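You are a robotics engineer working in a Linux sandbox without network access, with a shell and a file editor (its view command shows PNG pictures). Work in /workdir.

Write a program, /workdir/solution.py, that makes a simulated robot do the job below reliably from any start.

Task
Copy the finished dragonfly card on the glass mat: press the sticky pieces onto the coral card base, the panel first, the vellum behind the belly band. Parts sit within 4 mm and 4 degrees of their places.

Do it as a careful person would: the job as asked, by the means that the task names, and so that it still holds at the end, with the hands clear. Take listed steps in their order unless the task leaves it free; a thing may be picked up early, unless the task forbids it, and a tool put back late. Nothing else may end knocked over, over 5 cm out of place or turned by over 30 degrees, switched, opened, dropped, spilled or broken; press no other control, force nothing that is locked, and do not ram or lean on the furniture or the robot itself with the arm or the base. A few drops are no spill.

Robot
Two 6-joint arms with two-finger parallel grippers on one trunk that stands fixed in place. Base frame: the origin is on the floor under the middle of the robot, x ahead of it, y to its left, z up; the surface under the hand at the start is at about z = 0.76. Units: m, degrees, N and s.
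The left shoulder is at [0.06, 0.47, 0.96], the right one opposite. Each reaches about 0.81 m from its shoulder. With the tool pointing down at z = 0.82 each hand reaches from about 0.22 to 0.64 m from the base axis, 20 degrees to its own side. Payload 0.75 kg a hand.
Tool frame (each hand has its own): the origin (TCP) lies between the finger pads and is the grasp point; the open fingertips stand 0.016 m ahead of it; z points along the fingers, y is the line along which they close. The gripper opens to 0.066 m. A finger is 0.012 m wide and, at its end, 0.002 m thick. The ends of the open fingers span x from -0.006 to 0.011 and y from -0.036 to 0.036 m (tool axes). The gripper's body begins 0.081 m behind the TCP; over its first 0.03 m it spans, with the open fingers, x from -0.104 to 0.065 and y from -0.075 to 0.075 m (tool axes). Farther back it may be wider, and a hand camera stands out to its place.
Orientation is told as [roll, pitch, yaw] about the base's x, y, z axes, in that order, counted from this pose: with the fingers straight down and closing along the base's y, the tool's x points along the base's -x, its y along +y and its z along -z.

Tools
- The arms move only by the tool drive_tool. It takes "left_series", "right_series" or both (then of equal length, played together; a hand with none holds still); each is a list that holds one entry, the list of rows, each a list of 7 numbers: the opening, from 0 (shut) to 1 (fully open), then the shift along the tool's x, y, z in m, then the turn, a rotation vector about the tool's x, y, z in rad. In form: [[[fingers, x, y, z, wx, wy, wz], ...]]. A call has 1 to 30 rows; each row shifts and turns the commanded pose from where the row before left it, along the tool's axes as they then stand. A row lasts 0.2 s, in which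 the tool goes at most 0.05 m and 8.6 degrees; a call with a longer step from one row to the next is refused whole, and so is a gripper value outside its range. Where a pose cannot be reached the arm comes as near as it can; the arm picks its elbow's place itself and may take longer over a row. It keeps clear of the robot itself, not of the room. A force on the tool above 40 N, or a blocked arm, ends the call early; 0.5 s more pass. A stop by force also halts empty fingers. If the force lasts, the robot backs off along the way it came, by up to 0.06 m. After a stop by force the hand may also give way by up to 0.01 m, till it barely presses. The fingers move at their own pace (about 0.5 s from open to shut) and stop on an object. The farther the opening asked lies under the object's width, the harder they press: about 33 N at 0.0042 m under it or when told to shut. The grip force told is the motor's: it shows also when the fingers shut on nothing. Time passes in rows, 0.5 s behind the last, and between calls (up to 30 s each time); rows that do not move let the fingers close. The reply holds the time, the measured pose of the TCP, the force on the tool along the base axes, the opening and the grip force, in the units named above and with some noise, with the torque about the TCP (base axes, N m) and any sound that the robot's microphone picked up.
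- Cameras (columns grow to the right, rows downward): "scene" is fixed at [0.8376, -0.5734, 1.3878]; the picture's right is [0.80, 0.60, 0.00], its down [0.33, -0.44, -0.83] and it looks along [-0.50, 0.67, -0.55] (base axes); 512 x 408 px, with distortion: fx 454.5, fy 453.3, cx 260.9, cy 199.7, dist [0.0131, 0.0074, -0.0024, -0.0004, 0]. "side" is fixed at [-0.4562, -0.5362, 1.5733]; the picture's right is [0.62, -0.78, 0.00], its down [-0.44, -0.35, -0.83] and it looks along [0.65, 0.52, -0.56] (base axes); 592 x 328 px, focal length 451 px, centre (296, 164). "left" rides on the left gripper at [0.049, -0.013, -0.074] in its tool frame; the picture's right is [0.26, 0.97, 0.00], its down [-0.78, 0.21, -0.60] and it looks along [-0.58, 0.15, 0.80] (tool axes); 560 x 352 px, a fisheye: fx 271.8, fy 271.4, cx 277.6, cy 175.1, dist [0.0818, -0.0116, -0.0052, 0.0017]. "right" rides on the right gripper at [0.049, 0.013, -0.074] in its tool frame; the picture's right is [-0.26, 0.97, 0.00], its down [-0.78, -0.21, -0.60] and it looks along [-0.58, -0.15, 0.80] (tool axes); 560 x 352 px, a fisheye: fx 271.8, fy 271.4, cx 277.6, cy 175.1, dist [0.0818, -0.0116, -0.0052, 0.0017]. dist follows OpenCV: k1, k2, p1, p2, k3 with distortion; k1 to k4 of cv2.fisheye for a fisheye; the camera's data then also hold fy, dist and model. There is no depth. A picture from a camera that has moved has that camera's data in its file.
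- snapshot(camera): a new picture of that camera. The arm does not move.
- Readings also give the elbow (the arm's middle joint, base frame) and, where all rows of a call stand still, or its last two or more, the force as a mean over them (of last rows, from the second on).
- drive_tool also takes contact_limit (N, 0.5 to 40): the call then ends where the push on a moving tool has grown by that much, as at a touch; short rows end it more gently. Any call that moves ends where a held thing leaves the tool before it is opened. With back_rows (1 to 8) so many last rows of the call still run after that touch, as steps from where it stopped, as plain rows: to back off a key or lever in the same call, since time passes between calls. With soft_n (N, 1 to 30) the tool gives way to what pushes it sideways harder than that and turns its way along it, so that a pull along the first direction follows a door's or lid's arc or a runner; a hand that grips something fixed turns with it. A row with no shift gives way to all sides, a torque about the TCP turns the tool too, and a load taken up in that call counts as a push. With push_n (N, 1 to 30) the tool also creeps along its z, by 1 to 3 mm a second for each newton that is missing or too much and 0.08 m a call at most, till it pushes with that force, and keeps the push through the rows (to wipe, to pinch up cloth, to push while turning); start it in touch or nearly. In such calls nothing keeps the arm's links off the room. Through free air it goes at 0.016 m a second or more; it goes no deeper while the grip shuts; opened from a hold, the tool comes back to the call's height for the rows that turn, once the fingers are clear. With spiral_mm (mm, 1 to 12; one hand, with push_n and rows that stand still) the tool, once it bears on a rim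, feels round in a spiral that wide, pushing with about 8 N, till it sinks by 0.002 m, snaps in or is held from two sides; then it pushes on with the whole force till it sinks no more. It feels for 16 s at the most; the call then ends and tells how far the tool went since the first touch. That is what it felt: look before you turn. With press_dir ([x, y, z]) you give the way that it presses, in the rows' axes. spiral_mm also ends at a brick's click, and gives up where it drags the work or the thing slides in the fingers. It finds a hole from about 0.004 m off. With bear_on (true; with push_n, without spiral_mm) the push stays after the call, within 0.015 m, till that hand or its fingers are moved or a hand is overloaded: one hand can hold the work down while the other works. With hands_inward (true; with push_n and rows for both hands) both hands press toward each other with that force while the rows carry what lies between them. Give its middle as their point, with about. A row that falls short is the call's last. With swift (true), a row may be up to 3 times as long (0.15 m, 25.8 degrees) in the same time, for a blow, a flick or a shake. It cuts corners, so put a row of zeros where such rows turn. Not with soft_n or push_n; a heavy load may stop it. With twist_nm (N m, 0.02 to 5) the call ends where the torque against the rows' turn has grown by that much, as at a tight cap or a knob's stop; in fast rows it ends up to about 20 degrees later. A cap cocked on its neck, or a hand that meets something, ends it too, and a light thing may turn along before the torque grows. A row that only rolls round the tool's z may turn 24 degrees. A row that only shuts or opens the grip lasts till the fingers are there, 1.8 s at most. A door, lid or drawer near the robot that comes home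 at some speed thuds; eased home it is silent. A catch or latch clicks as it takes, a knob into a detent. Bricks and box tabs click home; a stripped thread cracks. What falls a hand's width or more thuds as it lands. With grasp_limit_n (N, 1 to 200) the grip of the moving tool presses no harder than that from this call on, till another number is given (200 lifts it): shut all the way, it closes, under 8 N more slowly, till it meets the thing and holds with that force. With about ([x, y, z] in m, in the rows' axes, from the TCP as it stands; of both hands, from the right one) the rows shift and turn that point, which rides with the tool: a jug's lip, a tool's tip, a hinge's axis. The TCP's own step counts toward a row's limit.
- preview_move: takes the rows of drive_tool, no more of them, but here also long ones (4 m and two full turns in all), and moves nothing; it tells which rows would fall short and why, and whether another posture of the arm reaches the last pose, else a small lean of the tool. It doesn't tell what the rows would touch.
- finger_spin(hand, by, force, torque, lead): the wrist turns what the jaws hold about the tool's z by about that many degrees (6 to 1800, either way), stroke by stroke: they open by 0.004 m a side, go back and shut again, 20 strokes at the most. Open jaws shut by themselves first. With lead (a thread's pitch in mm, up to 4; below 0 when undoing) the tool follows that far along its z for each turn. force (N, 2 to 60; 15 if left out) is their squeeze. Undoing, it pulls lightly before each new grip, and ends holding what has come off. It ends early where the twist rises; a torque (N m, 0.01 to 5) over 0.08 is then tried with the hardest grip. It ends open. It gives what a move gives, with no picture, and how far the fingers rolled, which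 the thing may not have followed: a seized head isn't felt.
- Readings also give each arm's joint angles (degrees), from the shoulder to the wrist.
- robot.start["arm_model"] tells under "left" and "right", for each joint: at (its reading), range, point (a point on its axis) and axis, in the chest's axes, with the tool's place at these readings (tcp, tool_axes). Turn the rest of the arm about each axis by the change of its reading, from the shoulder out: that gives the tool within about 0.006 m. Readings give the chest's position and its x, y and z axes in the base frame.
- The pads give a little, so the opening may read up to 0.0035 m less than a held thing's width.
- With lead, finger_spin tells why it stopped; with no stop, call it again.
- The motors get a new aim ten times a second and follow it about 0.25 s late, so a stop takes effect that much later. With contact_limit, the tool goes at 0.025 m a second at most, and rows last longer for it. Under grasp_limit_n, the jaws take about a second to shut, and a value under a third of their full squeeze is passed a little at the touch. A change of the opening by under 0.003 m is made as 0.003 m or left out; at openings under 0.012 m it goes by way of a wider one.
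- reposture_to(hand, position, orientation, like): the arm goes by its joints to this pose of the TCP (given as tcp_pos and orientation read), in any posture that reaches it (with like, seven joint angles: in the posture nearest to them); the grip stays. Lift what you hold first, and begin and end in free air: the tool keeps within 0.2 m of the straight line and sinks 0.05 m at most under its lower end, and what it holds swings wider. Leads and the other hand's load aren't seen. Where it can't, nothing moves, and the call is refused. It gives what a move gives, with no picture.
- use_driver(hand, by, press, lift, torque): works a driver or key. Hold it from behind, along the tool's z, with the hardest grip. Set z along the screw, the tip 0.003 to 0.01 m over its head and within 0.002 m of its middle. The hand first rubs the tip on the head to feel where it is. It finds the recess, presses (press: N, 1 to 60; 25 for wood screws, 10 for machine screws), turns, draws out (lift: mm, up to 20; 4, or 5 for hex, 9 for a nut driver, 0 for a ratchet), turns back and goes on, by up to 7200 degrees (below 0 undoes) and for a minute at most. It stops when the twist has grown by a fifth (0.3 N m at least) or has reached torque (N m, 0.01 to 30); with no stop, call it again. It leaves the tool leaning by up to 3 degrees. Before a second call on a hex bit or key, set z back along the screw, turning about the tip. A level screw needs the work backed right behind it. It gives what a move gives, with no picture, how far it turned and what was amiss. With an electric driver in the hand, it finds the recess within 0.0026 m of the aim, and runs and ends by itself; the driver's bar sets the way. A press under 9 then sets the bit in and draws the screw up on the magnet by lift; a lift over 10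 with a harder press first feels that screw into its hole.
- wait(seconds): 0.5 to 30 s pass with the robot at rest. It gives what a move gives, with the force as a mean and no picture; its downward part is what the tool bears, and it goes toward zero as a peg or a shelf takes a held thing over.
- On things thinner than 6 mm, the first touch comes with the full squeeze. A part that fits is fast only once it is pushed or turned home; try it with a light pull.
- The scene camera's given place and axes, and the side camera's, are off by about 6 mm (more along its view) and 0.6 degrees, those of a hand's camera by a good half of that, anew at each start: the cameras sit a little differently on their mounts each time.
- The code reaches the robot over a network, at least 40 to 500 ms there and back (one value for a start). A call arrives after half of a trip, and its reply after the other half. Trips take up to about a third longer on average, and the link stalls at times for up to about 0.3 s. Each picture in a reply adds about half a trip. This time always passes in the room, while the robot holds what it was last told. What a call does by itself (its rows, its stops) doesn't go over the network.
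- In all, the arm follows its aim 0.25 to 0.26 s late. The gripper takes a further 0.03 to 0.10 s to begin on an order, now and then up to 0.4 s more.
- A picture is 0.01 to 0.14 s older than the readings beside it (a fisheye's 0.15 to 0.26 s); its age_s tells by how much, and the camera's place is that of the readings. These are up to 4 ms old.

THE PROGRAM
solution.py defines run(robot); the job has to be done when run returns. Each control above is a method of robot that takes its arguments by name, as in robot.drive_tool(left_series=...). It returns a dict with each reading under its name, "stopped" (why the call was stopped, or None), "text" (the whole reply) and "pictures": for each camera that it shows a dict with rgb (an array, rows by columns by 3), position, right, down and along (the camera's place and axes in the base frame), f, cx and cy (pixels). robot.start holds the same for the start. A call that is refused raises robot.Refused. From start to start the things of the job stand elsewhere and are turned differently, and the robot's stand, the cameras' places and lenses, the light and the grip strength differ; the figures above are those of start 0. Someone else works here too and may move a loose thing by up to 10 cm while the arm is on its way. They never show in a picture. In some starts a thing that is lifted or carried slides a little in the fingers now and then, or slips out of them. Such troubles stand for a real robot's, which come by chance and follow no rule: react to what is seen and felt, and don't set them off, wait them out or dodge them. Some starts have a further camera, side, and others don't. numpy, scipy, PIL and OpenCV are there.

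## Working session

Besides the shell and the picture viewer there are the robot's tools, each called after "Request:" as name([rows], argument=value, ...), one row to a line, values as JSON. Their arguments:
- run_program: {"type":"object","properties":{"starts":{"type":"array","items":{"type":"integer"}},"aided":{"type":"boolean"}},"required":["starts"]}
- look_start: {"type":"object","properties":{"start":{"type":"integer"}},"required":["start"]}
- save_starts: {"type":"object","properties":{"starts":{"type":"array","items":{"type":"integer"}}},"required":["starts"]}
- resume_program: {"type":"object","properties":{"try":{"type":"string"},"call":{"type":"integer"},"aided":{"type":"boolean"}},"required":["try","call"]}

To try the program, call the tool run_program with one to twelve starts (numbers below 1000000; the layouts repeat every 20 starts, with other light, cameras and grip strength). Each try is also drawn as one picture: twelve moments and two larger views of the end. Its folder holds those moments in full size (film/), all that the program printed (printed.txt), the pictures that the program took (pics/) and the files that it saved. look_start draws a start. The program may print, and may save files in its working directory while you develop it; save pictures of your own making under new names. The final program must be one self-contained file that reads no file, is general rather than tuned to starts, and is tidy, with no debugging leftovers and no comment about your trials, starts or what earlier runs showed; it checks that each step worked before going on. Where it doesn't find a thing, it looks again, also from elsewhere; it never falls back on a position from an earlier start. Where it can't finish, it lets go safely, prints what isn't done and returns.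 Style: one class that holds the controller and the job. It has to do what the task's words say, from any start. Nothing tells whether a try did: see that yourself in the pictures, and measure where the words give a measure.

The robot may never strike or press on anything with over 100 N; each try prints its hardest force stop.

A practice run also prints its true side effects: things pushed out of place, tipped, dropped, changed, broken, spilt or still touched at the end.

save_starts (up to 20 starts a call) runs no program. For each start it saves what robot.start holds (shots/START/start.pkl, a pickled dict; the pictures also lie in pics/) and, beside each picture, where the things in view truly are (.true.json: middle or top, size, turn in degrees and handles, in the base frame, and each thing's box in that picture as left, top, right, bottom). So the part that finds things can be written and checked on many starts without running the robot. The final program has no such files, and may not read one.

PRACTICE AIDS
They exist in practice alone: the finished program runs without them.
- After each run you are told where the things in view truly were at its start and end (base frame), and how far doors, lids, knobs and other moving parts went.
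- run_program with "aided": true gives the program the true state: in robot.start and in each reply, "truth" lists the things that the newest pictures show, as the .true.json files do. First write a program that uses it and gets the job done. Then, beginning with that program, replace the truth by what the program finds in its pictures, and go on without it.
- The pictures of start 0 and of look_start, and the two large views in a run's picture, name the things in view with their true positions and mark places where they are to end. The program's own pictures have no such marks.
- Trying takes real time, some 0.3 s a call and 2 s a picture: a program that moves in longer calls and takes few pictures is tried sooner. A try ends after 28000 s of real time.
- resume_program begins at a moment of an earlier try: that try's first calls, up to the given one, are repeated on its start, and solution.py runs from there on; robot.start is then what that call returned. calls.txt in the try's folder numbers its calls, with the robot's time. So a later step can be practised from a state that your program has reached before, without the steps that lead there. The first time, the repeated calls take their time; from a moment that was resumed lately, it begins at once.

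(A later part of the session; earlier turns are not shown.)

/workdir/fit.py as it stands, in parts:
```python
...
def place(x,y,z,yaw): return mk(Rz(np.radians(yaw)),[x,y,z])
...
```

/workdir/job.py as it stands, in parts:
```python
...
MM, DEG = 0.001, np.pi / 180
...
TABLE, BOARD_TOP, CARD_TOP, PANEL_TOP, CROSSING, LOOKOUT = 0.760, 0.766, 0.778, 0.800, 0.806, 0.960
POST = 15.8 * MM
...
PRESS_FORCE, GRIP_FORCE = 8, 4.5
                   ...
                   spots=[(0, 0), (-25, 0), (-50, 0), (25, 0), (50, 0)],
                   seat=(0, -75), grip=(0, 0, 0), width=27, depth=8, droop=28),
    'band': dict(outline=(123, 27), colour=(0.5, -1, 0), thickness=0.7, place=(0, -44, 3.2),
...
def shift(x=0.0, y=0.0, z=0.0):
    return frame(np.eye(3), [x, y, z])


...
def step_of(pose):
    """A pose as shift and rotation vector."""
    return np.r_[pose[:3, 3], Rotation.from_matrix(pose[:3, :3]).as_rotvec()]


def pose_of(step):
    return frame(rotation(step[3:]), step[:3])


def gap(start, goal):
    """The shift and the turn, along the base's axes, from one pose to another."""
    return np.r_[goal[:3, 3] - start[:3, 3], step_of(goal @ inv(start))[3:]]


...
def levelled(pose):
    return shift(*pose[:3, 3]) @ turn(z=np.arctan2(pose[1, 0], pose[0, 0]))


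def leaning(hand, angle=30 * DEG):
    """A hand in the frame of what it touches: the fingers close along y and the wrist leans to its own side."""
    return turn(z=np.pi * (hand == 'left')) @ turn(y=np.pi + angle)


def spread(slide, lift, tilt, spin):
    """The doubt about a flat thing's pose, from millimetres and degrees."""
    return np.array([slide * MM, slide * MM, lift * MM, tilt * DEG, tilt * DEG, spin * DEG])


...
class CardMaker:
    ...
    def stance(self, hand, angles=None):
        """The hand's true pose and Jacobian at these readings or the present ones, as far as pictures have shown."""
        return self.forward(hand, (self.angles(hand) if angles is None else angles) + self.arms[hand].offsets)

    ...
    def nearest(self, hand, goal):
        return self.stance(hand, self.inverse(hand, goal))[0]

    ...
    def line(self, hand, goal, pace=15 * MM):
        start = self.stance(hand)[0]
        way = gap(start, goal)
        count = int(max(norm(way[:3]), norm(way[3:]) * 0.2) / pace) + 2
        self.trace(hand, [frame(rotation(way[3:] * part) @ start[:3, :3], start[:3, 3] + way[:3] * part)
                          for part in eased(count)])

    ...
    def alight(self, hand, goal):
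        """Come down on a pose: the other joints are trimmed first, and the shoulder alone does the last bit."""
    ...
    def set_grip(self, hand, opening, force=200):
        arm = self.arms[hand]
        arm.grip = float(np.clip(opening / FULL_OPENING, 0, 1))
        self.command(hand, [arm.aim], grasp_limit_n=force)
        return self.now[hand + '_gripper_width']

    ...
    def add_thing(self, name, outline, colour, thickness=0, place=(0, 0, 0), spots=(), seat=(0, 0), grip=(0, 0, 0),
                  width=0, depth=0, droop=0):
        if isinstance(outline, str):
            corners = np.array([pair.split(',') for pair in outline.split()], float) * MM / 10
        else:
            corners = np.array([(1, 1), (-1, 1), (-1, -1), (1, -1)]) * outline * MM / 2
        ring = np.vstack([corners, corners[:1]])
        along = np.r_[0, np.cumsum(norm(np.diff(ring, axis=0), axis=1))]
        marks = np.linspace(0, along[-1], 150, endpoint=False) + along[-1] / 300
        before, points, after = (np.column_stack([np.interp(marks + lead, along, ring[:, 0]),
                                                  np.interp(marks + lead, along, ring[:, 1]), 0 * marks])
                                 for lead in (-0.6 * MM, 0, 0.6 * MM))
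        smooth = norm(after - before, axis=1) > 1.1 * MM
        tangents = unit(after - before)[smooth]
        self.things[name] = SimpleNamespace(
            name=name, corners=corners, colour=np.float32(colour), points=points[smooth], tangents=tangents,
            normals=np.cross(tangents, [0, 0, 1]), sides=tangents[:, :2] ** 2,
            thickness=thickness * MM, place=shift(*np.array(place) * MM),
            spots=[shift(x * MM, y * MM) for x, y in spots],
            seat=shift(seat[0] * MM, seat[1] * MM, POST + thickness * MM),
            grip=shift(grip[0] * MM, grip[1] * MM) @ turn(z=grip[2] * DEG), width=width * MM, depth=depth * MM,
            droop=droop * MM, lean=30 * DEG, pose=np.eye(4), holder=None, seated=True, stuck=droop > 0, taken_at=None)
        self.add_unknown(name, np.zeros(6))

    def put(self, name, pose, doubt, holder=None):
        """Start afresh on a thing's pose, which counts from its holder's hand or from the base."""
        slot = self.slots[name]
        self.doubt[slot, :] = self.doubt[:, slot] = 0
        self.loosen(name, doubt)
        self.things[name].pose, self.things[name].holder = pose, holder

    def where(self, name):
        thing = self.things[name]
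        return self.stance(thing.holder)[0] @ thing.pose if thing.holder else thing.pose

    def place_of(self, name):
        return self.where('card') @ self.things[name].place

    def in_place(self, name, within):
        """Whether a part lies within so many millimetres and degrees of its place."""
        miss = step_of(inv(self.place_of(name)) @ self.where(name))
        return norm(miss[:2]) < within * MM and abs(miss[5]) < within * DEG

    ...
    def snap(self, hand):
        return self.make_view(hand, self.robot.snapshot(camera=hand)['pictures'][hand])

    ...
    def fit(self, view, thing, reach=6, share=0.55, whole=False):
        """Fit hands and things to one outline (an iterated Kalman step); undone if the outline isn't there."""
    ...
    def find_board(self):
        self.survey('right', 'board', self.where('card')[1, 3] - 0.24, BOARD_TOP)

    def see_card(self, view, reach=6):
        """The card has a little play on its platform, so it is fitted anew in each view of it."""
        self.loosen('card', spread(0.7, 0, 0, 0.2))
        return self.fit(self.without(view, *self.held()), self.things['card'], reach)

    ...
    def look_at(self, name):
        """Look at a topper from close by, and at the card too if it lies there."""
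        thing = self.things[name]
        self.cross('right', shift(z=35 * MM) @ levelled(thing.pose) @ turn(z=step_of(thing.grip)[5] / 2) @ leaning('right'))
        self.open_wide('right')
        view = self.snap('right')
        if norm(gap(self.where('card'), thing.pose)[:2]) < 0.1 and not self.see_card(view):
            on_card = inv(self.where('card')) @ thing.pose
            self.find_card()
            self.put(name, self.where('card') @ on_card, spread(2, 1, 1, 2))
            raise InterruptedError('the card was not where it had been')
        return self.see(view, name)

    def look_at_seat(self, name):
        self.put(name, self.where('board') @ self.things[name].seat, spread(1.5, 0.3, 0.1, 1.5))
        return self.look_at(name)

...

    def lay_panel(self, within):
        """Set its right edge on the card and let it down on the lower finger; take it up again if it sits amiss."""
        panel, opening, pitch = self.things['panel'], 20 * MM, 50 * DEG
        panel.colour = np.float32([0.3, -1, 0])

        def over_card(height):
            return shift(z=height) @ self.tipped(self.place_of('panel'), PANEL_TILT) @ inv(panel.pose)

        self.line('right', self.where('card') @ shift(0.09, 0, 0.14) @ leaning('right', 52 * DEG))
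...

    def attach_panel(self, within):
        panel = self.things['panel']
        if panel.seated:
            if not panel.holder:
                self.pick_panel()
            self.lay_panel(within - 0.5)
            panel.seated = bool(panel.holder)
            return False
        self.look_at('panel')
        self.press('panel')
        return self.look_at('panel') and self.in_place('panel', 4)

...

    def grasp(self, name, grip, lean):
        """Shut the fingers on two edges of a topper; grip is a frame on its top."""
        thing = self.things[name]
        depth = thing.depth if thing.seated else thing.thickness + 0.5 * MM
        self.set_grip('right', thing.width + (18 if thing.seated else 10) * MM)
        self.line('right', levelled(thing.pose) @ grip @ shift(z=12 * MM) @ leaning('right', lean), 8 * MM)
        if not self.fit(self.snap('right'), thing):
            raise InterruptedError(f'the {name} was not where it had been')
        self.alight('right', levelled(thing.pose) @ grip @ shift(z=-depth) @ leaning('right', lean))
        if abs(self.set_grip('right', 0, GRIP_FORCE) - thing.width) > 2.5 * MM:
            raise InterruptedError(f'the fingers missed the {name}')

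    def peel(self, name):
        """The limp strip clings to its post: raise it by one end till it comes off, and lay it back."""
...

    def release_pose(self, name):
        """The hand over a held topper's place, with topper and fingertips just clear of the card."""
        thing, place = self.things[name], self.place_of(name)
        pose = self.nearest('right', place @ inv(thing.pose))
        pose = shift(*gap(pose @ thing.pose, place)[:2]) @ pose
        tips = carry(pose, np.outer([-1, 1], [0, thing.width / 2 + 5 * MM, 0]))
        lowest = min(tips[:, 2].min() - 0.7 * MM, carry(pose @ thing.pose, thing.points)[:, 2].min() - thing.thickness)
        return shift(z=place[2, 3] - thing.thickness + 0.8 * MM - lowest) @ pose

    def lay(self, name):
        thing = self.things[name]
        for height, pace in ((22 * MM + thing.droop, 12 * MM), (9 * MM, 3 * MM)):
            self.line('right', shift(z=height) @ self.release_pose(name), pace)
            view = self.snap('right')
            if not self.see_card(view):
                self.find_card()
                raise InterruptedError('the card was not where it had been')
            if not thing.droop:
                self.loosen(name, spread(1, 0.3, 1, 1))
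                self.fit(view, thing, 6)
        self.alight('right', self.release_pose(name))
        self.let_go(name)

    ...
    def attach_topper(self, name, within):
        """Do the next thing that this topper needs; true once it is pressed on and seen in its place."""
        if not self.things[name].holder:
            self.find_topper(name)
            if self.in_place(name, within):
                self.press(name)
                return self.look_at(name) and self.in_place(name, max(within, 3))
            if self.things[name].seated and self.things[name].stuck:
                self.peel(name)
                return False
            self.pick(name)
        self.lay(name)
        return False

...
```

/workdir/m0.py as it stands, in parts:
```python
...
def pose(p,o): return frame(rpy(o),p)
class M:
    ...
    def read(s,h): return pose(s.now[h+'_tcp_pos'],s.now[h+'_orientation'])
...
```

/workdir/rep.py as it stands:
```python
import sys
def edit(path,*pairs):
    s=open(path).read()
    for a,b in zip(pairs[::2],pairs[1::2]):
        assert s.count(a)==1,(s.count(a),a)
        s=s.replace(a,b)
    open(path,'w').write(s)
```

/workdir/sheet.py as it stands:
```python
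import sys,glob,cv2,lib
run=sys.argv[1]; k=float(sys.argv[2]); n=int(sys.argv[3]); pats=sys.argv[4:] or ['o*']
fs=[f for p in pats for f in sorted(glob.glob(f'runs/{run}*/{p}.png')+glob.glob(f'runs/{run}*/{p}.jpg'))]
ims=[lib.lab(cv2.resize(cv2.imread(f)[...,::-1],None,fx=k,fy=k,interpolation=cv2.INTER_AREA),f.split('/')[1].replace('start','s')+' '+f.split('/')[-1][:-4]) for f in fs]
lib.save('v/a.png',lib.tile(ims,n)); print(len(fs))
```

```bash
cd /workdir; python3 - <<'EOF'
from rep import edit
s=open('job.py').read()
a=s.index('    def grasp(self, name, grip, lean):'); b=s.index('    def release_pose(self, name):')
s=s[:a]+'''    def raised(self, name, pose, height, slant):
        """A hand's pose raised by so much; with a limp strip it goes aslant, so that the free end stays put."""
        along = levelled(self.where(name))[:3, 0] * (self.things[name].droop > 0)
        return shift(*-slant * height * along) @ shift(z=height) @ pose

    def pick(self, name):
        """Take a topper by two edges, leaning the hand so that it also suits the topper's place."""
        thing = self.things[name]

        def grip_at(pose, lean, depth=0.0):
            return levelled(pose) @ thing.grip @ shift(z=-depth) @ leaning('right', lean)

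        def strain(lean):
            goals = [grip_at(pose, lean) for pose in (thing.pose, self.place_of(name))]
            return sum(norm(gap(self.nearest('right', goal), goal)[3:]) for goal in goals) + abs(lean - 30 * DEG) / 10

        lean = min(np.radians([22, 26, 30, 33, 36]), key=strain)
        on_post = not self.over_card(name) and thing.pose[2, 3] > BOARD_TOP + POST - 4 * MM
        self.set_grip('right', thing.width + (16 if on_post else 10) * MM)
        self.line('right', grip_at(thing.pose, lean, -12 * MM), 8 * MM)
        if not self.fit(self.snap('right'), thing):
            raise InterruptedError(f'the {name} was not where it had been')
        self.alight('right', grip_at(thing.pose, lean, thing.depth if on_post else thing.thickness + 0.5 * MM))
        if abs(self.set_grip('right', 0, GRIP_FORCE) - thing.width) > 2.5 * MM:
            raise InterruptedError(f'the fingers missed the {name}')
        # The jaws centre and square what they take, so only the rest of the hand's miss is kept.
        miss = step_of(inv(levelled(thing.pose) @ thing.grip) @ self.stance('right')[0] @ inv(leaning('right', lean)))
        thing.taken_at = self.stance('right')[0]
        self.put(name, inv(thing.grip @ pose_of(miss * [1, 0, 1, 1, 1, 0]) @ leaning('right', lean)),
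                 spread(1, 0.5, 1.5, 1.5), 'right')
        self.line('right', self.raised(name, thing.taken_at, 22 * MM + thing.droop + thing.depth / 2, 0.35), 3 * MM)

'''+s[b:]
open('job.py','w').write(s)
edit('job.py',
"grip=(0, 0, 0), width=27, depth=8, droop=28),","grip=(26, 0, 0), width=27, depth=8.5, droop=55),",
", stuck=droop > 0, taken_at=None)",", taken_at=None)",
"""            if self.things[name].seated and self.things[name].stuck:
                self.peel(name)
                return False
""","",
"""        for height, pace in ((22 * MM + thing.droop, 12 * MM), (9 * MM, 3 * MM)):
            self.line('right', shift(z=height) @ self.release_pose(name), pace)
""","""        for height, pace in ((13 * MM + thing.droop, 12 * MM), (0, 3 * MM)):
            self.line('right', self.raised(name, shift(z=9 * MM) @ self.release_pose(name), height, 0.6), pace)
""",
'''    def in_place(self, name, within):''','''    def over_card(self, name):
        return np.all(np.abs(inv(self.where('card')) @ self.where(name))[:2, 3] < self.things['card'].corners[0] + 12 * MM)

    def in_place(self, name, within):''',
"""        if norm(gap(self.where('card'), thing.pose)[:2]) < 0.1 and not self.see_card(view):""",
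"""        if self.over_card(name) and not self.see_card(view):""",
'''        thing = self.things[name]
        if self.look_at_seat(name) if thing.seated else self.look_at(name):
            return
        last = thing.pose
        self.find_board()
        thing.seated = self.look_at_seat(name)
        if thing.seated:
            return
''','''        thing = self.things[name]
        if self.look_at_seat(name) if thing.taken_at is None else self.look_at(name):
            return
        last = thing.pose
        self.find_board()
        if self.look_at_seat(name):
            return
''',
"""        def over_card(height):""","""        def hovering(height):""")
s=open('job.py').read()
a=s.index('    def lay_panel'); b=s.index('    def attach_panel')
s=s[:a]+s[a:b].replace('over_card(','hovering(')+s[b:]
open('job.py','w').write(s)
EOF
cat job.py spy.py > solution.py
```

```text
(no output)
```

Request:
run_program(starts=[0,1,8,18], aided=true)

```text
start 0: the program ran to its end; ended at 200 s after 89 calls; force stops 0; side effects: dc panel is still touched; picture: runs/042_start0/film.png
truly, at the start (base frame, m): embossed coral panel middle [0.377, 0.284, 0.799], turned -90.0 degrees; vellum strip middle [0.296, -0.127, 0.782], turned -95.0 degrees; pearled belly band middle [0.351, -0.132, 0.783], turned -95.0 degrees; sentiment label middle [0.401, -0.192, 0.783], turned -95.0 degrees; die-cut butterfly middle [0.312, -0.227, 0.784], turned -95.0 degrees; small dragonfly middle [0.45, -0.194, 0.784], turned -95.0 degrees; large dragonfly middle [0.432, -0.088, 0.784], turned -95.0 degrees; topper board middle [0.371, -0.134, 0.771], turned -95.0 degrees; coral card base middle [0.385, 0.1, 0.777], turned -90.0 degrees; card platform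 middle [0.385, 0.1, 0.769], turned -90.0 degrees; yellow blending tool middle [0.56, -0.255, 0.796], turned -90.0 degrees; pink dye pad lid middle [0.586, -0.105, 0.778], turned -67.0 degrees; pink dye ink pad middle [0.586, -0.105, 0.773], turned -67.0 degrees; coral dye pad lid middle [0.602, -0.143, 0.778], turned -67.0 degrees; panel board middle [0.377, 0.284, 0.779], turned -90.0 degrees; coral dye ink pad middle [0.602, -0.143, 0.773], turned -67.0 degrees
truly, at the end (base frame, m): embossed coral panel middle [0.356, 0.132, 0.913], turned -92.0 degrees; vellum strip middle [0.296, -0.127, 0.782], turned -95.0 degrees; pearled belly band middle [0.351, -0.132, 0.783], turned -95.0 degrees; sentiment label middle [0.401, -0.192, 0.783], turned -95.0 degrees; die-cut butterfly middle [0.312, -0.227, 0.784], turned -95.0 degrees; small dragonfly middle [0.45, -0.194, 0.784], turned -95.0 degrees; large dragonfly middle [0.432, -0.088, 0.784], turned -95.0 degrees; coral card base middle [0.385, 0.101, 0.777], turned -90.0 degrees; card platform middle [0.385, 0.1, 0.769], turned -90.0 degrees; topper board middle [0.371, -0.134, 0.771], turned -95.0 degrees; panel board middle [0.377, 0.284, 0.779], turned -90.0 degrees; pink dye pad lid middle [0.586, -0.105, 0.778], turned -67.0 degrees; pink dye ink pad middle [0.586, -0.105, 0.773], turned -67.0 degrees; yellow blending tool middle [0.56, -0.255, 0.796], turned -90.0 degrees; coral dye pad lid middle [0.602, -0.143, 0.778], turned -67.0 degrees; coral dye ink pad middle [0.602, -0.143, 0.773], turned -67.0 degrees
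truly, parts that move: leaf folder flap turns from 0 (shut) to 178 (open) degrees: -0 at the start, -0 to -0 on the way, -0 at the end; orange card flap turns from 0 (shut) to 178 (open) degrees: -0 at the start, -0 to -0 on the way, -0 at the end; dragonfly greeting card front turns from 0 (shut) to 178 (open) degrees: -0 at the start, -0 to -0 on the way, -0 at the end; flower folder flap turns from 0 (shut) to 178 (open) degrees: -0 at the start, -0 to -0 on the way, -0 at the end; peach card blank front turns from 0 (shut) to 178 (open) degrees: 2.4 at the start, 2.4 to 2.4 on the way, 2.4 at the end
Working on the panel: the card was not where it had been.
Stopped: the panel is not to be seen. Not done: panel, vellum, band, large dragonfly, label, small dragonfly, butterfly.
90 calls 200.2 s

start 1: the program ran to its end; ended at 1287 s after 661 calls; force stops 0; side effects: none; picture: runs/042_start1/film.png
truly, at the start (base frame, m): embossed coral panel middle [0.385, 0.287, 0.799], turned -83.0 degrees; vellum strip middle [0.281, -0.165, 0.782], turned -86.0 degrees; pearled belly band middle [0.336, -0.161, 0.783], turned -86.0 degrees; sentiment label middle [0.395, -0.212, 0.783], turned -86.0 degrees; die-cut butterfly middle [0.313, -0.261, 0.784], turned -86.0 degrees; small dragonfly middle [0.444, -0.206, 0.784], turned -86.0 degrees; large dragonfly middle [0.408, -0.104, 0.784], turned -86.0 degrees; coral card base middle [0.385, 0.1, 0.777], turned -90.0 degrees; card platform middle [0.385, 0.1, 0.769], turned -90.0 degrees; topper board middle [0.356, -0.159, 0.771], turned -86.0 degrees; panel board middle [0.385, 0.287, 0.779], turned -83.0 degrees; yellow blending tool middle [0.56, -0.255, 0.796], turned -90.0 degrees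; pink dye pad lid middle [0.591, -0.114, 0.778], turned -67.0 degrees; orange card flap middle [0.639, 0.016, 0.768], turned to -0.0 degrees (shut 0.0, open 178.0); pink dye ink pad middle [0.591, -0.114, 0.773], turned -67.0 degrees; coral dye pad lid middle [0.607, -0.152, 0.778], turned -67.0 degrees
truly, at the end (base frame, m): embossed coral panel middle [0.385, 0.098, 0.779], turned -90.0 degrees; vellum strip middle [0.342, 0.096, 0.78], turned -90.0 degrees; pearled belly band middle [0.341, 0.097, 0.781], turned -89.0 degrees; sentiment label middle [0.398, -0.211, 0.783], turned -86.0 degrees; die-cut butterfly middle [0.316, -0.26, 0.784], turned -86.0 degrees; small dragonfly middle [0.447, -0.206, 0.784], turned -86.0 degrees; large dragonfly middle [0.355, 0.126, 0.783], turned -90.0 degrees; topper board middle [0.36, -0.159, 0.771], turned -86.0 degrees; panel board middle [0.385, 0.287, 0.779], turned -83.0 degrees; pink dye pad lid middle [0.591, -0.114, 0.778], turned -67.0 degrees; coral card base middle [0.385, 0.098, 0.777], turned -90.0 degrees; pink dye ink pad middle [0.591, -0.114, 0.773], turned -67.0 degrees; yellow blending tool middle [0.56, -0.255, 0.796], turned -90.0 degrees; card platform middle [0.385, 0.098, 0.769], turned -90.0 degrees; coral dye pad lid middle [0.607, -0.152, 0.778], turned -67.0 degrees; coral dye ink pad middle [0.607, -0.152, 0.773], turned -67.0 degrees
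truly, parts that move: orange card flap turns from 0 (shut) to 178 (open) degrees: -0 at the start, -0 to -0 on the way, -0 at the end; leaf folder flap turns from 0 (shut) to 178 (open) degrees: -0 at the start, -0 to -0 on the way, -0 at the end; dragonfly greeting card front turns from 0 (shut) to 178 (open) degrees: -0 at the start, -0 to -0 on the way, -0 at the end; flower folder flap turns from 0 (shut) to 178 (open) degrees: -0 at the start, -0 to -0 on the way, -0 at the end; peach card blank front turns from 0 (shut) to 178 (open) degrees: 2.4 at the start, 2.4 to 2.4 on the way, 2.4 at the end
Working on the panel: the card was not where it had been.
Working on the vellum: stopped in row 12 (right hand): the held thing left the tool; the commanded pose is now the measured one.
Working on the vellum: stopped in row 8 (right hand): the held thing left the tool; the commanded pose is now the measured one.
Stopped: the large dragonfly is not to be seen. Not done: large dragonfly, label, small dragonfly, butterfly.
662 calls 1286.9 s

start 8: the program ran to its end; ended at 591 s after 309 calls; force stops 0; side effects: none; picture: runs/042_start8/film.png
truly, at the start (base frame, m): embossed coral panel middle [0.387, 0.156, 0.799], turned -96.0 degrees; vellum strip middle [0.294, -0.305, 0.782], turned -81.0 degrees; pearled belly band middle [0.349, -0.296, 0.783], turned -81.0 degrees; sentiment label middle [0.412, -0.342, 0.783], turned -81.0 degrees; die-cut butterfly middle [0.335, -0.398, 0.784], turned -81.0 degrees; small dragonfly middle [0.46, -0.331, 0.784], turned -81.0 degrees; large dragonfly middle [0.415, -0.233, 0.784], turned -81.0 degrees; coral card base middle [0.385, -0.05, 0.777], turned -90.0 degrees; card platform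 middle [0.385, -0.05, 0.769], turned -90.0 degrees; panel board middle [0.387, 0.156, 0.779], turned -96.0 degrees; topper board middle [0.368, -0.293, 0.771], turned -81.0 degrees; yellow blending tool middle [0.56, -0.405, 0.796], turned -90.0 degrees; pink dye pad lid middle [0.596, -0.271, 0.778], turned -66.0 degrees; wooden stamp middle [0.535, -0.505, 0.772], turned -82.0 degrees; coral dye pad lid middle [0.613, -0.308, 0.778], turned -66.0 degrees; pink blending tool middle [0.63, -0.405, 0.796], turned -90.0 degrees
truly, at the end (base frame, m): embossed coral panel middle [0.383, -0.053, 0.779], turned -90.0 degrees; vellum strip middle [0.294, -0.305, 0.782], turned -81.0 degrees; pearled belly band middle [0.349, -0.296, 0.783], turned -81.0 degrees; sentiment label middle [0.412, -0.342, 0.783], turned -81.0 degrees; die-cut butterfly middle [0.335, -0.398, 0.784], turned -81.0 degrees; small dragonfly middle [0.46, -0.331, 0.784], turned -81.0 degrees; large dragonfly middle [0.415, -0.233, 0.784], turned -81.0 degrees; topper board middle [0.368, -0.293, 0.771], turned -81.0 degrees; panel board middle [0.387, 0.156, 0.779], turned -96.0 degrees; coral card base middle [0.384, -0.052, 0.777], turned -90.0 degrees; pink dye pad lid middle [0.596, -0.271, 0.778], turned -66.0 degrees; yellow blending tool middle [0.56, -0.405, 0.796], turned -90.0 degrees; card platform middle [0.384, -0.052, 0.769], turned -90.0 degrees; pink dye ink pad middle [0.596, -0.271, 0.773], turned -66.0 degrees; coral dye pad lid middle [0.613, -0.308, 0.778], turned -66.0 degrees; coral dye ink pad middle [0.613, -0.308, 0.773], turned -66.0 degrees
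truly, parts that move: peach card blank front turns from 0 (shut) to 178 (open) degrees: 2.4 at the start, 2.4 to 2.4 on the way, 2.4 at the end; orange card flap turns from 0 (shut) to 178 (open) degrees: -0 at the start, -0 to -0 on the way, -0 at the end; leaf folder flap turns from 0 (shut) to 178 (open) degrees: -0 at the start, -0 to -0 on the way, -0 at the end; flower folder flap turns from 0 (shut) to 178 (open) degrees: -0 at the start, -0 to -0 on the way, -0 at the end; dragonfly greeting card front turns from 0 (shut) to 178 (open) degrees: -0 at the start, -0 to -0 on the way, -0 at the end
Working on the panel: the fingertips did not bear on the panel.
Working on the panel: the fingertips did not bear on the panel.
Working on the panel: the fingertips did not bear on the panel.
Working on the panel: the fingertips did not bear on the panel.
Working on the panel: the fingertips did not bear on the panel.
Working on the panel: the fingertips did not bear on the panel.
Working on the panel: the fingertips did not bear on the panel.
Working on the panel: the fingertips did not bear on the panel.
Working on the panel: the fingertips did not bear on the panel.
Stopped: the panel could not be brought to its place. Not done: panel, vellum, band, large dragonfly, label, small dragonfly, butterfly.
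310 calls 591.1 s

start 18: the program ran to its end; ended at 573 s after 293 calls; force stops 0; side effects: none; picture: runs/042_start18/film.png
truly, at the start (base frame, m): embossed coral panel middle [0.371, 0.234, 0.799], turned -102.0 degrees; vellum strip middle [0.316, -0.27, 0.782], turned -90.0 degrees; pearled belly band middle [0.371, -0.27, 0.783], turned -90.0 degrees; sentiment label middle [0.426, -0.326, 0.783], turned -90.0 degrees; die-cut butterfly middle [0.34, -0.368, 0.784], turned -90.0 degrees; small dragonfly middle [0.475, -0.324, 0.784], turned -90.0 degrees; large dragonfly middle [0.447, -0.219, 0.784], turned -90.0 degrees; coral card base middle [0.385, 0.0, 0.777], turned -90.0 degrees; card platform middle [0.385, 0.0, 0.769], turned -90.0 degrees; panel board middle [0.371, 0.234, 0.779], turned -102.0 degrees; topper board middle [0.391, -0.27, 0.771], turned -90.0 degrees; yellow blending tool middle [0.56, -0.355, 0.796], turned -90.0 degrees; wooden stamp middle [0.535, -0.455, 0.772], turned -82.0 degrees; pink dye pad lid middle [0.591, -0.215, 0.778], turned -66.0 degrees; coral dye pad lid middle [0.608, -0.253, 0.778], turned -66.0 degrees; pink blending tool middle [0.63, -0.355, 0.796], turned -90.0 degrees
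truly, at the end (base frame, m): embossed coral panel middle [0.384, -0.001, 0.779], turned -91.0 degrees; vellum strip middle [0.348, -0.003, 0.78], turned -90.0 degrees; pearled belly band middle [0.372, -0.269, 0.783], turned -91.0 degrees; sentiment label middle [0.426, -0.325, 0.783], turned -91.0 degrees; die-cut butterfly middle [0.34, -0.367, 0.784], turned -91.0 degrees; small dragonfly middle [0.475, -0.324, 0.784], turned -91.0 degrees; large dragonfly middle [0.448, -0.219, 0.784], turned -91.0 degrees; panel board middle [0.371, 0.234, 0.779], turned -102.0 degrees; topper board middle [0.392, -0.27, 0.771], turned -91.0 degrees; coral card base middle [0.385, -0.001, 0.777], turned -90.0 degrees; pink dye pad lid middle [0.591, -0.215, 0.778], turned -66.0 degrees; card platform middle [0.385, 0.0, 0.769], turned -90.0 degrees; pink dye ink pad middle [0.591, -0.215, 0.773], turned -66.0 degrees; yellow blending tool middle [0.56, -0.355, 0.796], turned -90.0 degrees; coral dye pad lid middle [0.608, -0.253, 0.778], turned -66.0 degrees; coral dye ink pad middle [0.608, -0.253, 0.773], turned -66.0 degrees
truly, parts that move: peach card blank front turns from 0 (shut) to 178 (open) degrees: 2.4 at the start, 2.4 to 2.4 on the way, 2.4 at the end; leaf folder flap turns from 0 (shut) to 178 (open) degrees: -0 at the start, -0 to -0 on the way, -0 at the end; orange card flap turns from 0 (shut) to 178 (open) degrees: -0 at the start, -0 to -0 on the way, -0 at the end; flower folder flap turns from 0 (shut) to 178 (open) degrees: -0 at the start, -0 to -0 on the way, -0 at the end; dragonfly greeting card front turns from 0 (shut) to 178 (open) degrees: -0 at the start, -0 to -0 on the way, -0 at the end
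Working on the panel: the panel was not seen over the card.
Working on the vellum: stopped in row 17 (right hand): the held thing left the tool; the commanded pose is now the measured one.
Working on the vellum: stopped in row 5 (right hand): the held thing left the tool; the commanded pose is now the measured one.
Working on the vellum: the fingers missed the vellum.
Working on the vellum: stopped in row 7 (right hand): the held thing left the tool; the commanded pose is now the measured one.
Working on the vellum: stopped in row 6 (right hand): the held thing left the tool; the commanded pose is now the measured one.
Working on the vellum: stopped in row 8 (right hand): the held thing left the tool; the commanded pose is now the measured one.
Working on the vellum: stopped in row 8 (right hand): the held thing left the tool; the commanded pose is now the measured one.
Working on the vellum: the fingers missed the vellum.
Working on the vellum: stopped in row 5 (right hand): the held thing left the tool; the commanded pose is now the measured one.
Stopped: the vellum could not be brought to its place. Not done: vellum, band, large dragonfly, label, small dragonfly, butterfly.
294 calls 573.0 s
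```

```bash
cd /workdir; sed -n '/lay_panel/,$p' runs/042_start0/notes.txt | cut -c1-165 | head -60
```

```text
29 lay_panel t=68
31   fit r card ok 1.00 [386.4 97.2 777.9 -0.0 0.0 -90.0] d [-0.5 1.1 -0.0 -0.0 0.0 0.4] T[0.385, 0.1, 0.777] -90.0 t0
34   fit r panel ok 0.55 [382.8 84.3 819.0 0.2 31.7 -91.7] d [2.5 -1.8 1.1 1.2 -0.4 -1.4] T[0.383, 0.089, 0.819] -90.0 t32
34   fit r card ok 0.89 [386.3 97.0 777.9 -0.0 0.0 -90.1] d [0.1 0.1 -0.0 -0.0 0.0 0.0] T[0.385, 0.1, 0.777] -90.0 t0
38   fit r panel ok 0.76 [387.5 87.3 816.8 -0.2 32.3 -89.0] d [-0.5 1.2 -0.4 -0.6 0.3 0.9] T[0.386, 0.091, 0.817] -88.0 t32
38   fit r card ok 1.00 [386.5 97.1 777.9 -0.0 0.0 -90.0] d [-0.1 0.1 0.0 0.0 0.0 0.0] T[0.385, 0.1, 0.777] -90.0 t0
47   alight 7 [1.2 1.7 -0.1 0.2 -1.1 -0.9]
48   grip l 20.0 -> 0.0203 0.1
50   fit r panel ok 0.93 [388.3 96.8 784.7 -0.5 5.3 -89.0] d [-0.0 1.8 0.5 -0.6 1.3 1.0] T[0.387, 0.1, 0.784] -89.0 t5
50   fit r card ok 0.94 [386.4 96.2 777.9 0.0 -0.0 -89.9] d [0.4 0.2 -0.0 0.0 -0.0 0.0] T[0.385, 0.1, 0.777] -90.0 t0
50  in_place panel False [-0.7 1.8 4.8 -0.6 5.4 0.9]
52   grip l 0.0 -> 0.0011 32.6
54   grip l 0.0 -> 0.0013 15.4
54 lay_panel t=123
56   fit r card ok 1.00 [386.4 96.5 777.9 0.0 -0.0 -89.8] d [-0.3 0.0 0.0 -0.0 0.0 0.0] T[0.385, 0.1, 0.777] -90.0 t0
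59   fit r panel ok 0.62 [386.0 83.8 819.5 0.1 32.9 -90.3] d [2.5 -1.1 -0.3 0.3 1.1 -0.5] T[0.385, 0.089, 0.821] -89.0 t32
59   fit r card ok 1.00 [386.2 96.2 777.9 0.0 -0.0 -89.9] d [0.4 -0.1 -0.0 -0.0 -0.0 -0.1] T[0.385, 0.1, 0.777] -90.0 t0
61   fit r panel ok 0.68 [386.2 84.9 817.3 0.2 32.2 -90.3] d [0.2 -0.5 0.1 0.3 0.1 -0.3] T[0.386, 0.091, 0.819] -89.0 t31
61   fit r card ok 1.00 [386.2 96.2 777.9 0.0 -0.0 -89.9] d [-0.1 -0.0 0.0 0.0 -0.0 -0.0] T[0.385, 0.1, 0.777] -90.0 t0
66   alight 3 [-0.7 0.1 -0.3 0.3 -0.1 -0.7]
67   grip l 20.0 -> 0.0203 0.1
69   fit r panel ok 0.88 [386.1 95.6 784.1 0.1 3.9 -89.7] d [0.3 -0.1 0.8 0.0 0.7 0.2] T[0.384, 0.101, 0.783] -90.0 t5
69   fit r card FAIL 0.23 [386.6 94.8 777.9 0.0 -0.0 -89.8] d [0.5 0.1 -0.0 0.0 -0.0 0.0] T[0.385, 0.1, 0.777] -90.0 t0
69 RECOVER the card was not where it had been
70   grip r 73.9 -> 0.0659 0.1
71 pick_panel t=156
72   grip l 66.0 -> 0.0638 0.1
72 survey left panel card t=157
75   fit l panel FAIL 0.43 [432.1 277.1 800.0 -0.0 0.0 -90.5] d [2.6 8.0 0.0 -0.0 0.0 -3.2] T[0.356, 0.336, 0.913] -78.0 t90
77   fit l panel FAIL 0.48 [357.2 308.9 800.0 -0.0 -0.0 -91.5] d [-1.6 1.2 -0.0 -0.0 -0.0 -1.5] T[0.356, 0.435, 0.911] -87.0 t90
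79   fit l panel FAIL 0.31 [360.6 285.2 800.0 0.0 -0.0 -90.9] d [2.2 -3.3 0.0 0.0 -0.0 1.7] T[0.356, 0.235, 0.913] -87.0 t90
81   fit l panel FAIL 0.26 [392.4 286.9 800.0 -0.0 0.0 -90.7] d [-7.7 2.1 0.0 -0.0 0.0 2.0] T[0.417, 0.367, 0.912] -86.0 t90
83   fit l panel FAIL 0.46 [424.0 273.9 800.0 -0.0 0.0 -90.5] d [1.4 10.0 0.0 -0.0 0.0 -0.5] T[0.295, 0.304, 0.911] -89.0 t90
85   fit l panel FAIL 0.14 [357.5 439.1 800.0 -0.0 -0.0 -92.2] d [-1.1 1.5 -0.0 -0.0 -0.0 -4.9] T[0.354, 0.53, 0.912] -84.0 t90
87   fit l panel FAIL 0.29 [361.8 273.9 800.0 0.0 -0.0 -91.6] d [-0.4 -4.2 0.0 0.0 -0.0 1.1] T[0.355, 0.132, 0.912] -93.0 t90
87 park right t=193
```

```bash
cd /workdir; python3 sheet.py 042_start0 0.95 2 'o050*' 'o069*'
```

```text
4
```

View /workdir/v/a.png

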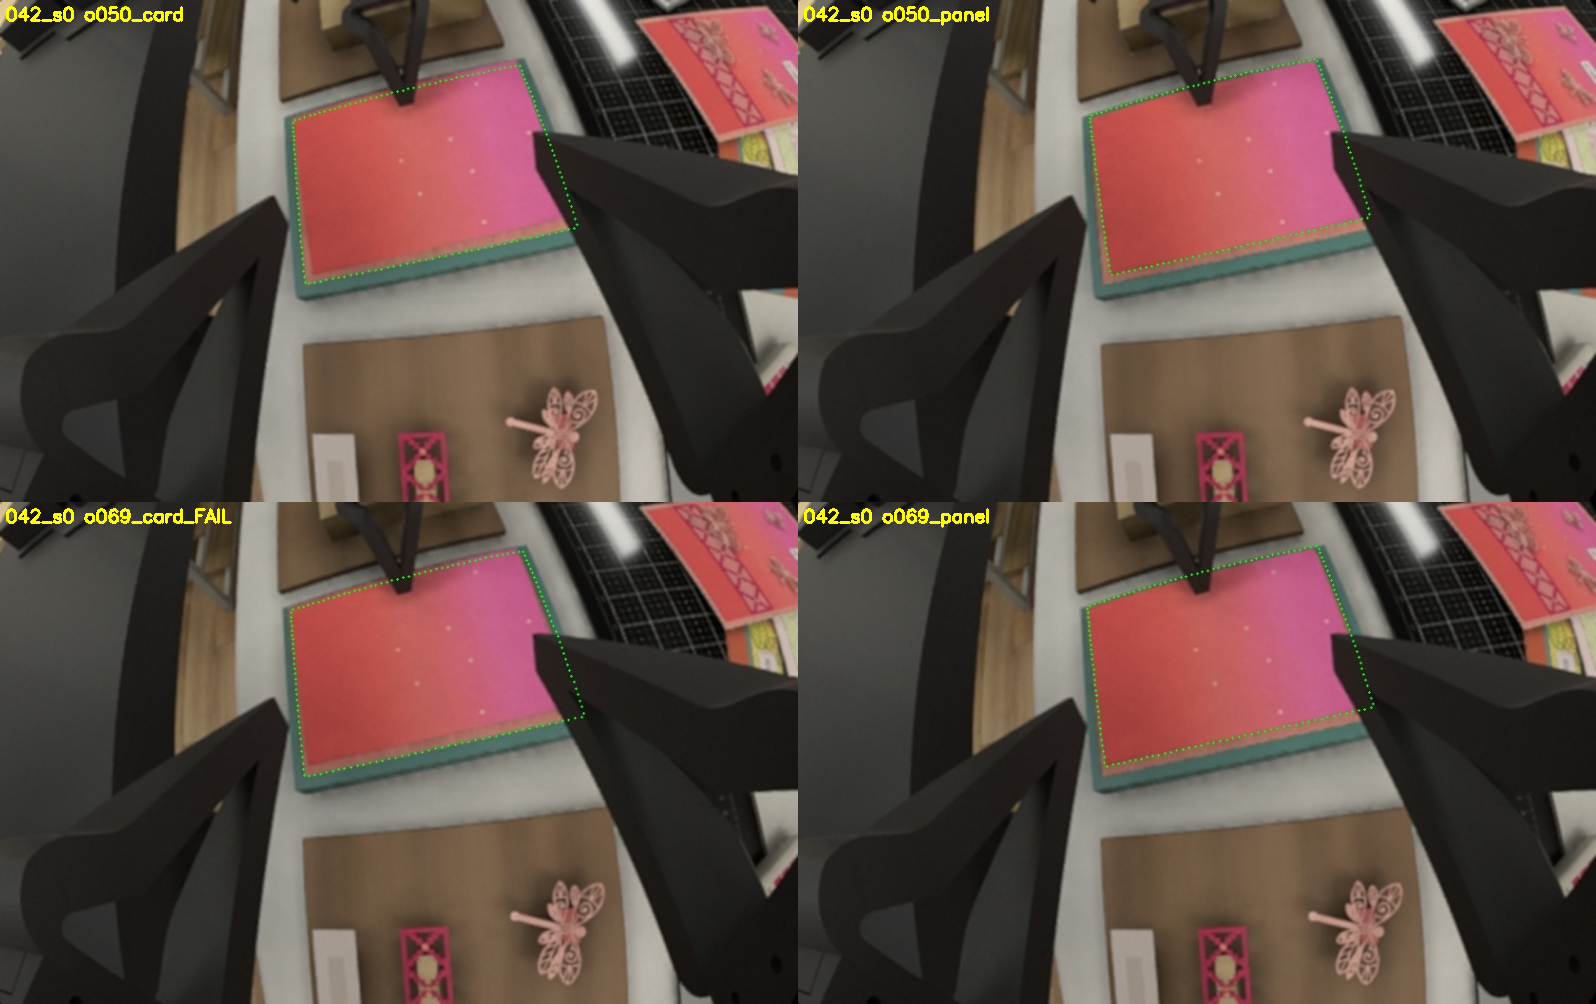

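```bash
cd /workdir; sed -n '/lay_panel/,$p' runs/042_start8/notes.txt | cut -c1-165 | head -42; echo; sed -n '/lay_panel/,$p' runs/042_start18/notes.txt | cut -c1-165 | head -75
```

```text
29 lay_panel t=53
31   fit r card ok 1.00 [383.1 -48.8 778.0 0.0 0.0 -90.3] d [0.2 0.3 0.0 -0.0 0.0 0.2] T[0.385, -0.05, 0.777] -90.0 t0
34   fit r panel ok 0.77 [382.0 -61.6 823.0 0.3 32.5 -90.7] d [1.8 -0.9 1.0 0.4 0.7 -0.2] T[0.385, -0.061, 0.824] -89.0 t32
34   fit r card ok 1.00 [382.9 -49.4 777.9 -0.0 0.0 -90.4] d [0.4 -0.1 -0.0 0.0 -0.0 -0.0] T[0.385, -0.05, 0.777] -90.0 t0
37   fit r panel ok 0.82 [383.5 -59.7 817.5 0.1 31.7 -89.8] d [-0.0 0.5 0.0 -0.2 -0.2 0.4] T[0.386, -0.059, 0.818] -89.0 t31
37   fit r card ok 1.00 [383.0 -49.4 777.9 0.0 0.0 -90.4] d [-0.0 0.0 -0.0 0.0 0.0 -0.0] T[0.385, -0.05, 0.777] -90.0 t0
41   alight 4 [-0.4 -0.0 -0.5 0.1 0.4 0.6]
42   grip l 20.0 -> 0.0204 0.1
44   fit r panel ok 0.71 [383.0 -50.3 785.5 0.2 5.2 -90.5] d [0.5 0.1 1.0 0.2 1.0 -0.1] T[0.384, -0.05, 0.784] -90.0 t5
44   fit r card ok 1.00 [383.6 -50.0 777.9 -0.0 -0.0 -90.3] d [0.5 0.1 -0.0 0.0 -0.0 0.0] T[0.385, -0.05, 0.777] -90.0 t0
44  in_place panel True [0.1 -0.6 5.6 0.2 5.2 -0.3]
45   grip r 0.0 -> 0.0 4.8
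54   alight 8 [0.6 -0.8 -0.3 -0.4 0.1 -0.3]
56   bear 2 [-0.9 -0.7 -3.0 -0.2 -0.0 0.2] z 0.7 None
59 park left t=112
65   grip r 66.0 -> 0.066 0.1
66   fit r card ok 0.98 [382.2 -49.7 777.9 0.0 -0.0 -90.5] d [-0.4 -1.4 -0.0 0.0 0.0 -0.2] T[0.385, -0.05, 0.777] -90.0 t0
66   fit r panel FAIL 0.52 [385.3 -50.3 780.0 0.1 -0.1 -90.7] d [0.2 1.7 0.0 0.1 -0.1 -0.4] T[0.384, -0.051, 0.779] -90.0 t0
66   fit r panel ok 0.76 [378.4 -50.8 782.0 2.5 -1.7 -91.9] d [-1.2 -1.2 2.1 2.5 -1.6 1.0] T[0.384, -0.051, 0.779] -90.0 t0
66 press panel t=127
67   grip r 0.0 -> 0.0002 0.0
76   alight 8 [1.8 -1.0 0.6 0.0 0.1 -0.3]
78   bear 8 [-0.7 -1.7 -3.6 -0.7 -0.6 1.0] z 2.0 [1.0, 3.85, 16.97]
87   alight 6 [0.5 -0.2 0.1 -0.3 -0.0 0.1]
89   bear 8 [-1.5 -2.9 -5.8 -1.2 -0.4 0.9] z 2.0 [2.41, 4.38, 16.01]
91 RECOVER the fingertips did not bear on the panel
92   grip r 8.2 -> 0.0084 0.1
95   grip r 66.0 -> 0.066 0.1
96   fit r card ok 1.00 [382.4 -50.3 777.9 0.0 -0.0 -90.6] d [0.2 -0.1 0.0 0.0 -0.0 -0.0] T[0.385, -0.05, 0.777] -90.0 t0
96   fit r panel ok 0.77 [378.2 -50.9 782.1 2.6 -1.9 -92.0] d [0.2 -0.3 0.2 0.1 -0.3 -0.0] T[0.384, -0.051, 0.779] -90.0 t0
96 press panel t=182
97   grip r 0.0 -> 0.0007 0.1
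103   alight 5 [0.7 -0.3 0.0 0.1 0.2 -0.4]
105   bear 8 [-0.3 -1.8 -3.1 -0.8 -0.5 0.8] z 2.1 [0.22, 2.34, 16.56]
114   alight 6 [-1.6 -1.8 -2.5 -0.1 0.7 0.3]
116   bear 8 [-0.5 -2.2 -3.4 -1.2 -0.7 1.1] z 2.0 [-1.9, 1.67, 16.77]
118 RECOVER the fingertips did not bear on the panel
119   grip r 8.7 -> 0.0094 0.0
122   grip r 66.0 -> 0.0655 0.1
123   fit r card ok 1.00 [382.3 -50.4 777.9 0.0 -0.0 -90.6] d [-0.0 -0.0 0.0 -0.0 -0.0 -0.0] T[0.385, -0.051, 0.777] -90.0 t0
123   fit r panel ok 0.76 [378.1 -51.0 782.3 2.6 -2.0 -92.0] d [0.1 -0.1 0.2 0.0 -0.1 -0.0] T[0.384, -0.051, 0.779] -90.0 t0
123 press panel t=234

31 lay_panel t=61
33   fit r card ok 1.00 [383.2 2.9 778.0 -0.0 0.0 -89.4] d [0.0 0.3 -0.0 -0.0 0.0 0.1] T[0.385, 0.0, 0.777] -90.0 t0
36   fit r panel FAIL 0.54 [384.9 -11.4 824.5 1.1 31.8 -90.4] d [1.9 -0.9 2.8 1.3 0.0 -1.2] T[0.387, -0.013, 0.824] -90.0 t31
36   fit r panel FAIL 0.57 [385.0 -12.2 825.0 1.6 32.0 -90.5] d [-1.7 -0.7 3.6 1.9 0.3 -1.3] T[0.387, -0.013, 0.824] -90.0 t31
36 RECOVER the panel was not seen over the card
37   grip r 74.0 -> 0.066 0.0
38 lay_panel t=75
40   fit r card ok 1.00 [383.2 2.7 778.0 -0.0 0.0 -89.4] d [0.1 0.0 -0.0 -0.0 0.0 0.0] T[0.385, 0.0, 0.777] -90.0 t0
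43   fit r panel ok 0.56 [382.9 -9.5 819.7 0.5 31.8 -90.4] d [1.6 -0.7 2.1 0.9 -0.3 -1.0] T[0.385, -0.012, 0.82] -91.0 t32
43   fit r card ok 1.00 [383.1 2.5 778.0 -0.0 0.0 -89.4] d [0.1 0.0 -0.0 0.0 -0.0 0.0] T[0.385, 0.0, 0.777] -90.0 t0
50   fit r panel ok 0.59 [382.7 -8.3 816.8 0.4 32.0 -89.5] d [0.3 -0.5 0.3 0.4 -0.1 -0.1] T[0.385, -0.01, 0.817] -90.0 t32
50   fit r card ok 1.00 [383.0 2.4 778.0 -0.0 0.0 -89.4] d [0.0 0.0 -0.0 0.0 0.0 -0.0] T[0.385, 0.0, 0.777] -90.0 t0
55   alight 5 [-0.4 -0.2 0.0 0.2 -0.4 -0.4]
56   grip l 20.0 -> 0.0203 0.0
58   fit r panel ok 0.68 [382.6 1.4 785.5 0.5 4.5 -90.1] d [0.6 -0.5 0.9 0.5 0.2 -0.7] T[0.383, 0.0, 0.783] -91.0 t4
58   fit r card ok 1.00 [383.8 1.7 778.0 -0.0 -0.0 -89.4] d [0.4 0.1 -0.0 0.0 -0.0 0.0] T[0.385, 0.0, 0.777] -90.0 t0
58  in_place panel True [0.2 -1.3 5.6 0.5 4.6 -0.8]
59   grip r 0.0 -> 0.0 15.5
67   alight 7 [-0.2 -0.3 -0.1 -0.3 -0.2 0.4]
69   bear 2 [-1.5 -2.0 -4.2 -0.5 0.1 0.2] z 0.1 None
72 park left t=142
78   grip r 66.0 -> 0.0658 0.1
79   fit r card ok 0.99 [382.7 2.6 777.9 -0.0 -0.0 -89.5] d [-0.9 -1.1 -0.0 0.0 -0.0 -0.2] T[0.385, 0.0, 0.777] -90.0 t0
79   fit r panel FAIL 0.19 [384.9 1.9 779.8 0.1 0.1 -90.5] d [-0.2 1.1 -0.2 0.1 0.1 -1.1] T[0.384, 0.0, 0.779] -91.0 t0
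79   fit r panel ok 0.86 [380.9 2.1 780.4 0.8 -0.4 -90.9] d [-0.3 -0.9 0.4 0.9 -0.4 1.2] T[0.384, 0.0, 0.779] -91.0 t0
79 press panel t=158
80   grip r 0.0 -> 0.0 14.5
83   alight 2 [-1.2 2.2 -0.1 0.4 0.1 -0.3]
85   bear 8 [-0.5 -0.6 -0.9 -0.6 -0.9 0.9] z 2.5 [4.46, 5.79, 18.52]
92   alight 4 [0.1 -0.5 -1.6 -0.2 0.3 -0.4]
94   bear 8 [0.5 -0.5 -0.4 -0.6 -1.0 0.8] z 2.3 [2.62, 3.8, 20.48]
105   alight 8 [-1.1 1.4 1.0 0.4 -0.2 0.5]
107   bear 8 [-0.4 -1.6 -1.3 -0.5 -0.6 0.8] z 2.3 [-0.55, 1.19, 18.79]
112   grip r 66.0 -> 0.0659 0.1
113   fit r card ok 1.00 [383.2 2.4 777.9 -0.0 -0.0 -89.5] d [0.1 0.1 0.0 -0.0 -0.0 0.0] T[0.385, -0.001, 0.777] -90.0 t0
113   fit r panel ok 1.00 [381.6 2.0 779.8 0.2 0.1 -90.5] d [0.2 0.6 -0.6 -0.7 0.5 0.3] T[0.384, -0.001, 0.779] -91.0 t0
113  in_place panel True [0.4 -1.5 -0.1 0.2 0.1 -1.0]
113 survey right board t=228
115   fit r board ok 1.00 [392.7 -266.6 766.0 -0.0 -0.0 -90.1] d [-1.0 0.7 -0.0 -0.0 -0.0 -0.1] T[0.391, -0.27, 0.771] -90.0 t0
115 attach vellum t=233
115 find_topper vellum t=233
117   fit r vellum ok 1.00 [317.7 -268.1 782.6 -0.1 -0.1 -90.0] d [1.6 0.0 0.4 -0.1 -0.1 0.1] T[0.316, -0.27, 0.782] -90.0 t0
117  in_place vellum False [270.4 -23.9 2.2 -0.1 -0.1 -0.5]
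117 pick vellum t=237
118   grip r 43.0 -> 0.0429 0.0
120   fit r vellum ok 1.00 [317.9 -268.0 782.7 -0.2 -0.2 -90.0] d [-0.1 0.3 0.0 -0.0 -0.1 0.0] T[0.316, -0.27, 0.782] -90.0 t0
126   alight 6 [-0.4 0.3 -1.0 -0.1 -0.1 0.1]
127   grip r 0.0 -> 0.0268 5.5
128 STOPPED stopped in row 17 (right hand): the held thing left the tool; the commanded pose is now the measured one
128 RECOVER stopped in row 17 (right hand): the held thing left the tool; the commanded pose is now the measured one
129   grip r 17.7 -> 0.0177 0.1
130 find_topper vellum t=268
132   grip r 66.0 -> 0.066 0.1
133   fit r vellum FAIL 0.00 [317.9 -250.3 783.3 -0.2 -0.6 -90.1] d [0.0 -1.0 4.9 -0.2 -0.6 0.3] T[0.316, -0.268, 0.783] -91.0 t2
133   fit r vellum ok 1.00 [317.5 -267.0 782.1 -1.4 0.0 -90.1] d [-0.0 0.2 3.7 -1.4 0.0 0.2] T[0.316, -0.268, 0.783] -91.0 t2
133  in_place vellum False [269.6 -24.0 1.7 -1.4 0.0 -0.6]
133 pick vellum t=271
134   grip r 43.0 -> 0.043 0.0
136   fit r vellum ok 1.00 [318.2 -266.9 782.1 -1.5 -0.3 -89.9] d [-0.2 0.7 -0.0 -0.1 -0.3 0.2] T[0.316, -0.268, 0.783] -91.0 t2
144   alight 8 [0.6 0.8 0.9 -0.2 -0.3 -0.2]
145   grip r 0.0 -> 0.0268 5.7
147 lay vellum t=304
149   fit r card ok 1.00 [384.0 3.3 777.9 0.0 -0.0 -89.4] d [-0.0 0.5 -0.0 0.0 0.0 -0.0] T[0.385, -0.001, 0.777] -90.0 t0
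151   fit r card ok 1.00 [384.4 2.5 777.9 0.0 -0.0 -89.3] d [0.7 0.4 -0.0 0.0 -0.0 0.1] T[0.385, -0.001, 0.777] -90.0 t0
158   alight 7 [7.7 -2.0 1.8 0.2 -0.6 -0.6]
159   grip r 35.0 -> 0.0348 0.0
160 find_topper vellum t=336
163   grip r 66.0 -> 0.0658 0.0
164   fit r card ok 0.98 [384.4 2.6 777.9 0.0 -0.0 -89.4] d [-0.1 -0.1 -0.0 0.0 -0.0 -0.2] T[0.385, -0.001, 0.777] -90.0 t0
164   fit r vellum ok 1.00 [347.6 0.1 780.2 -0.9 0.5 -89.5] d [-0.2 -0.8 -0.2 -0.9 0.4 0.4] T[0.349, -0.003, 0.781] -90.0 t0
164  in_place vellum False [2.0 6.9 -0.2 -0.9 0.5 -0.0]
164 pick vellum t=341
165   grip r 37.0 -> 0.0368 0.1
167   fit r vellum ok 1.00 [347.6 0.1 780.3 -1.0 0.4 -89.4] d [-0.0 0.0 0.1 -0.1 -0.1 0.0] T[0.349, -0.003, 0.781] -90.0 t0
174   alight 7 [0.2 1.8 0.9 0.5 -0.2 0.3]
```

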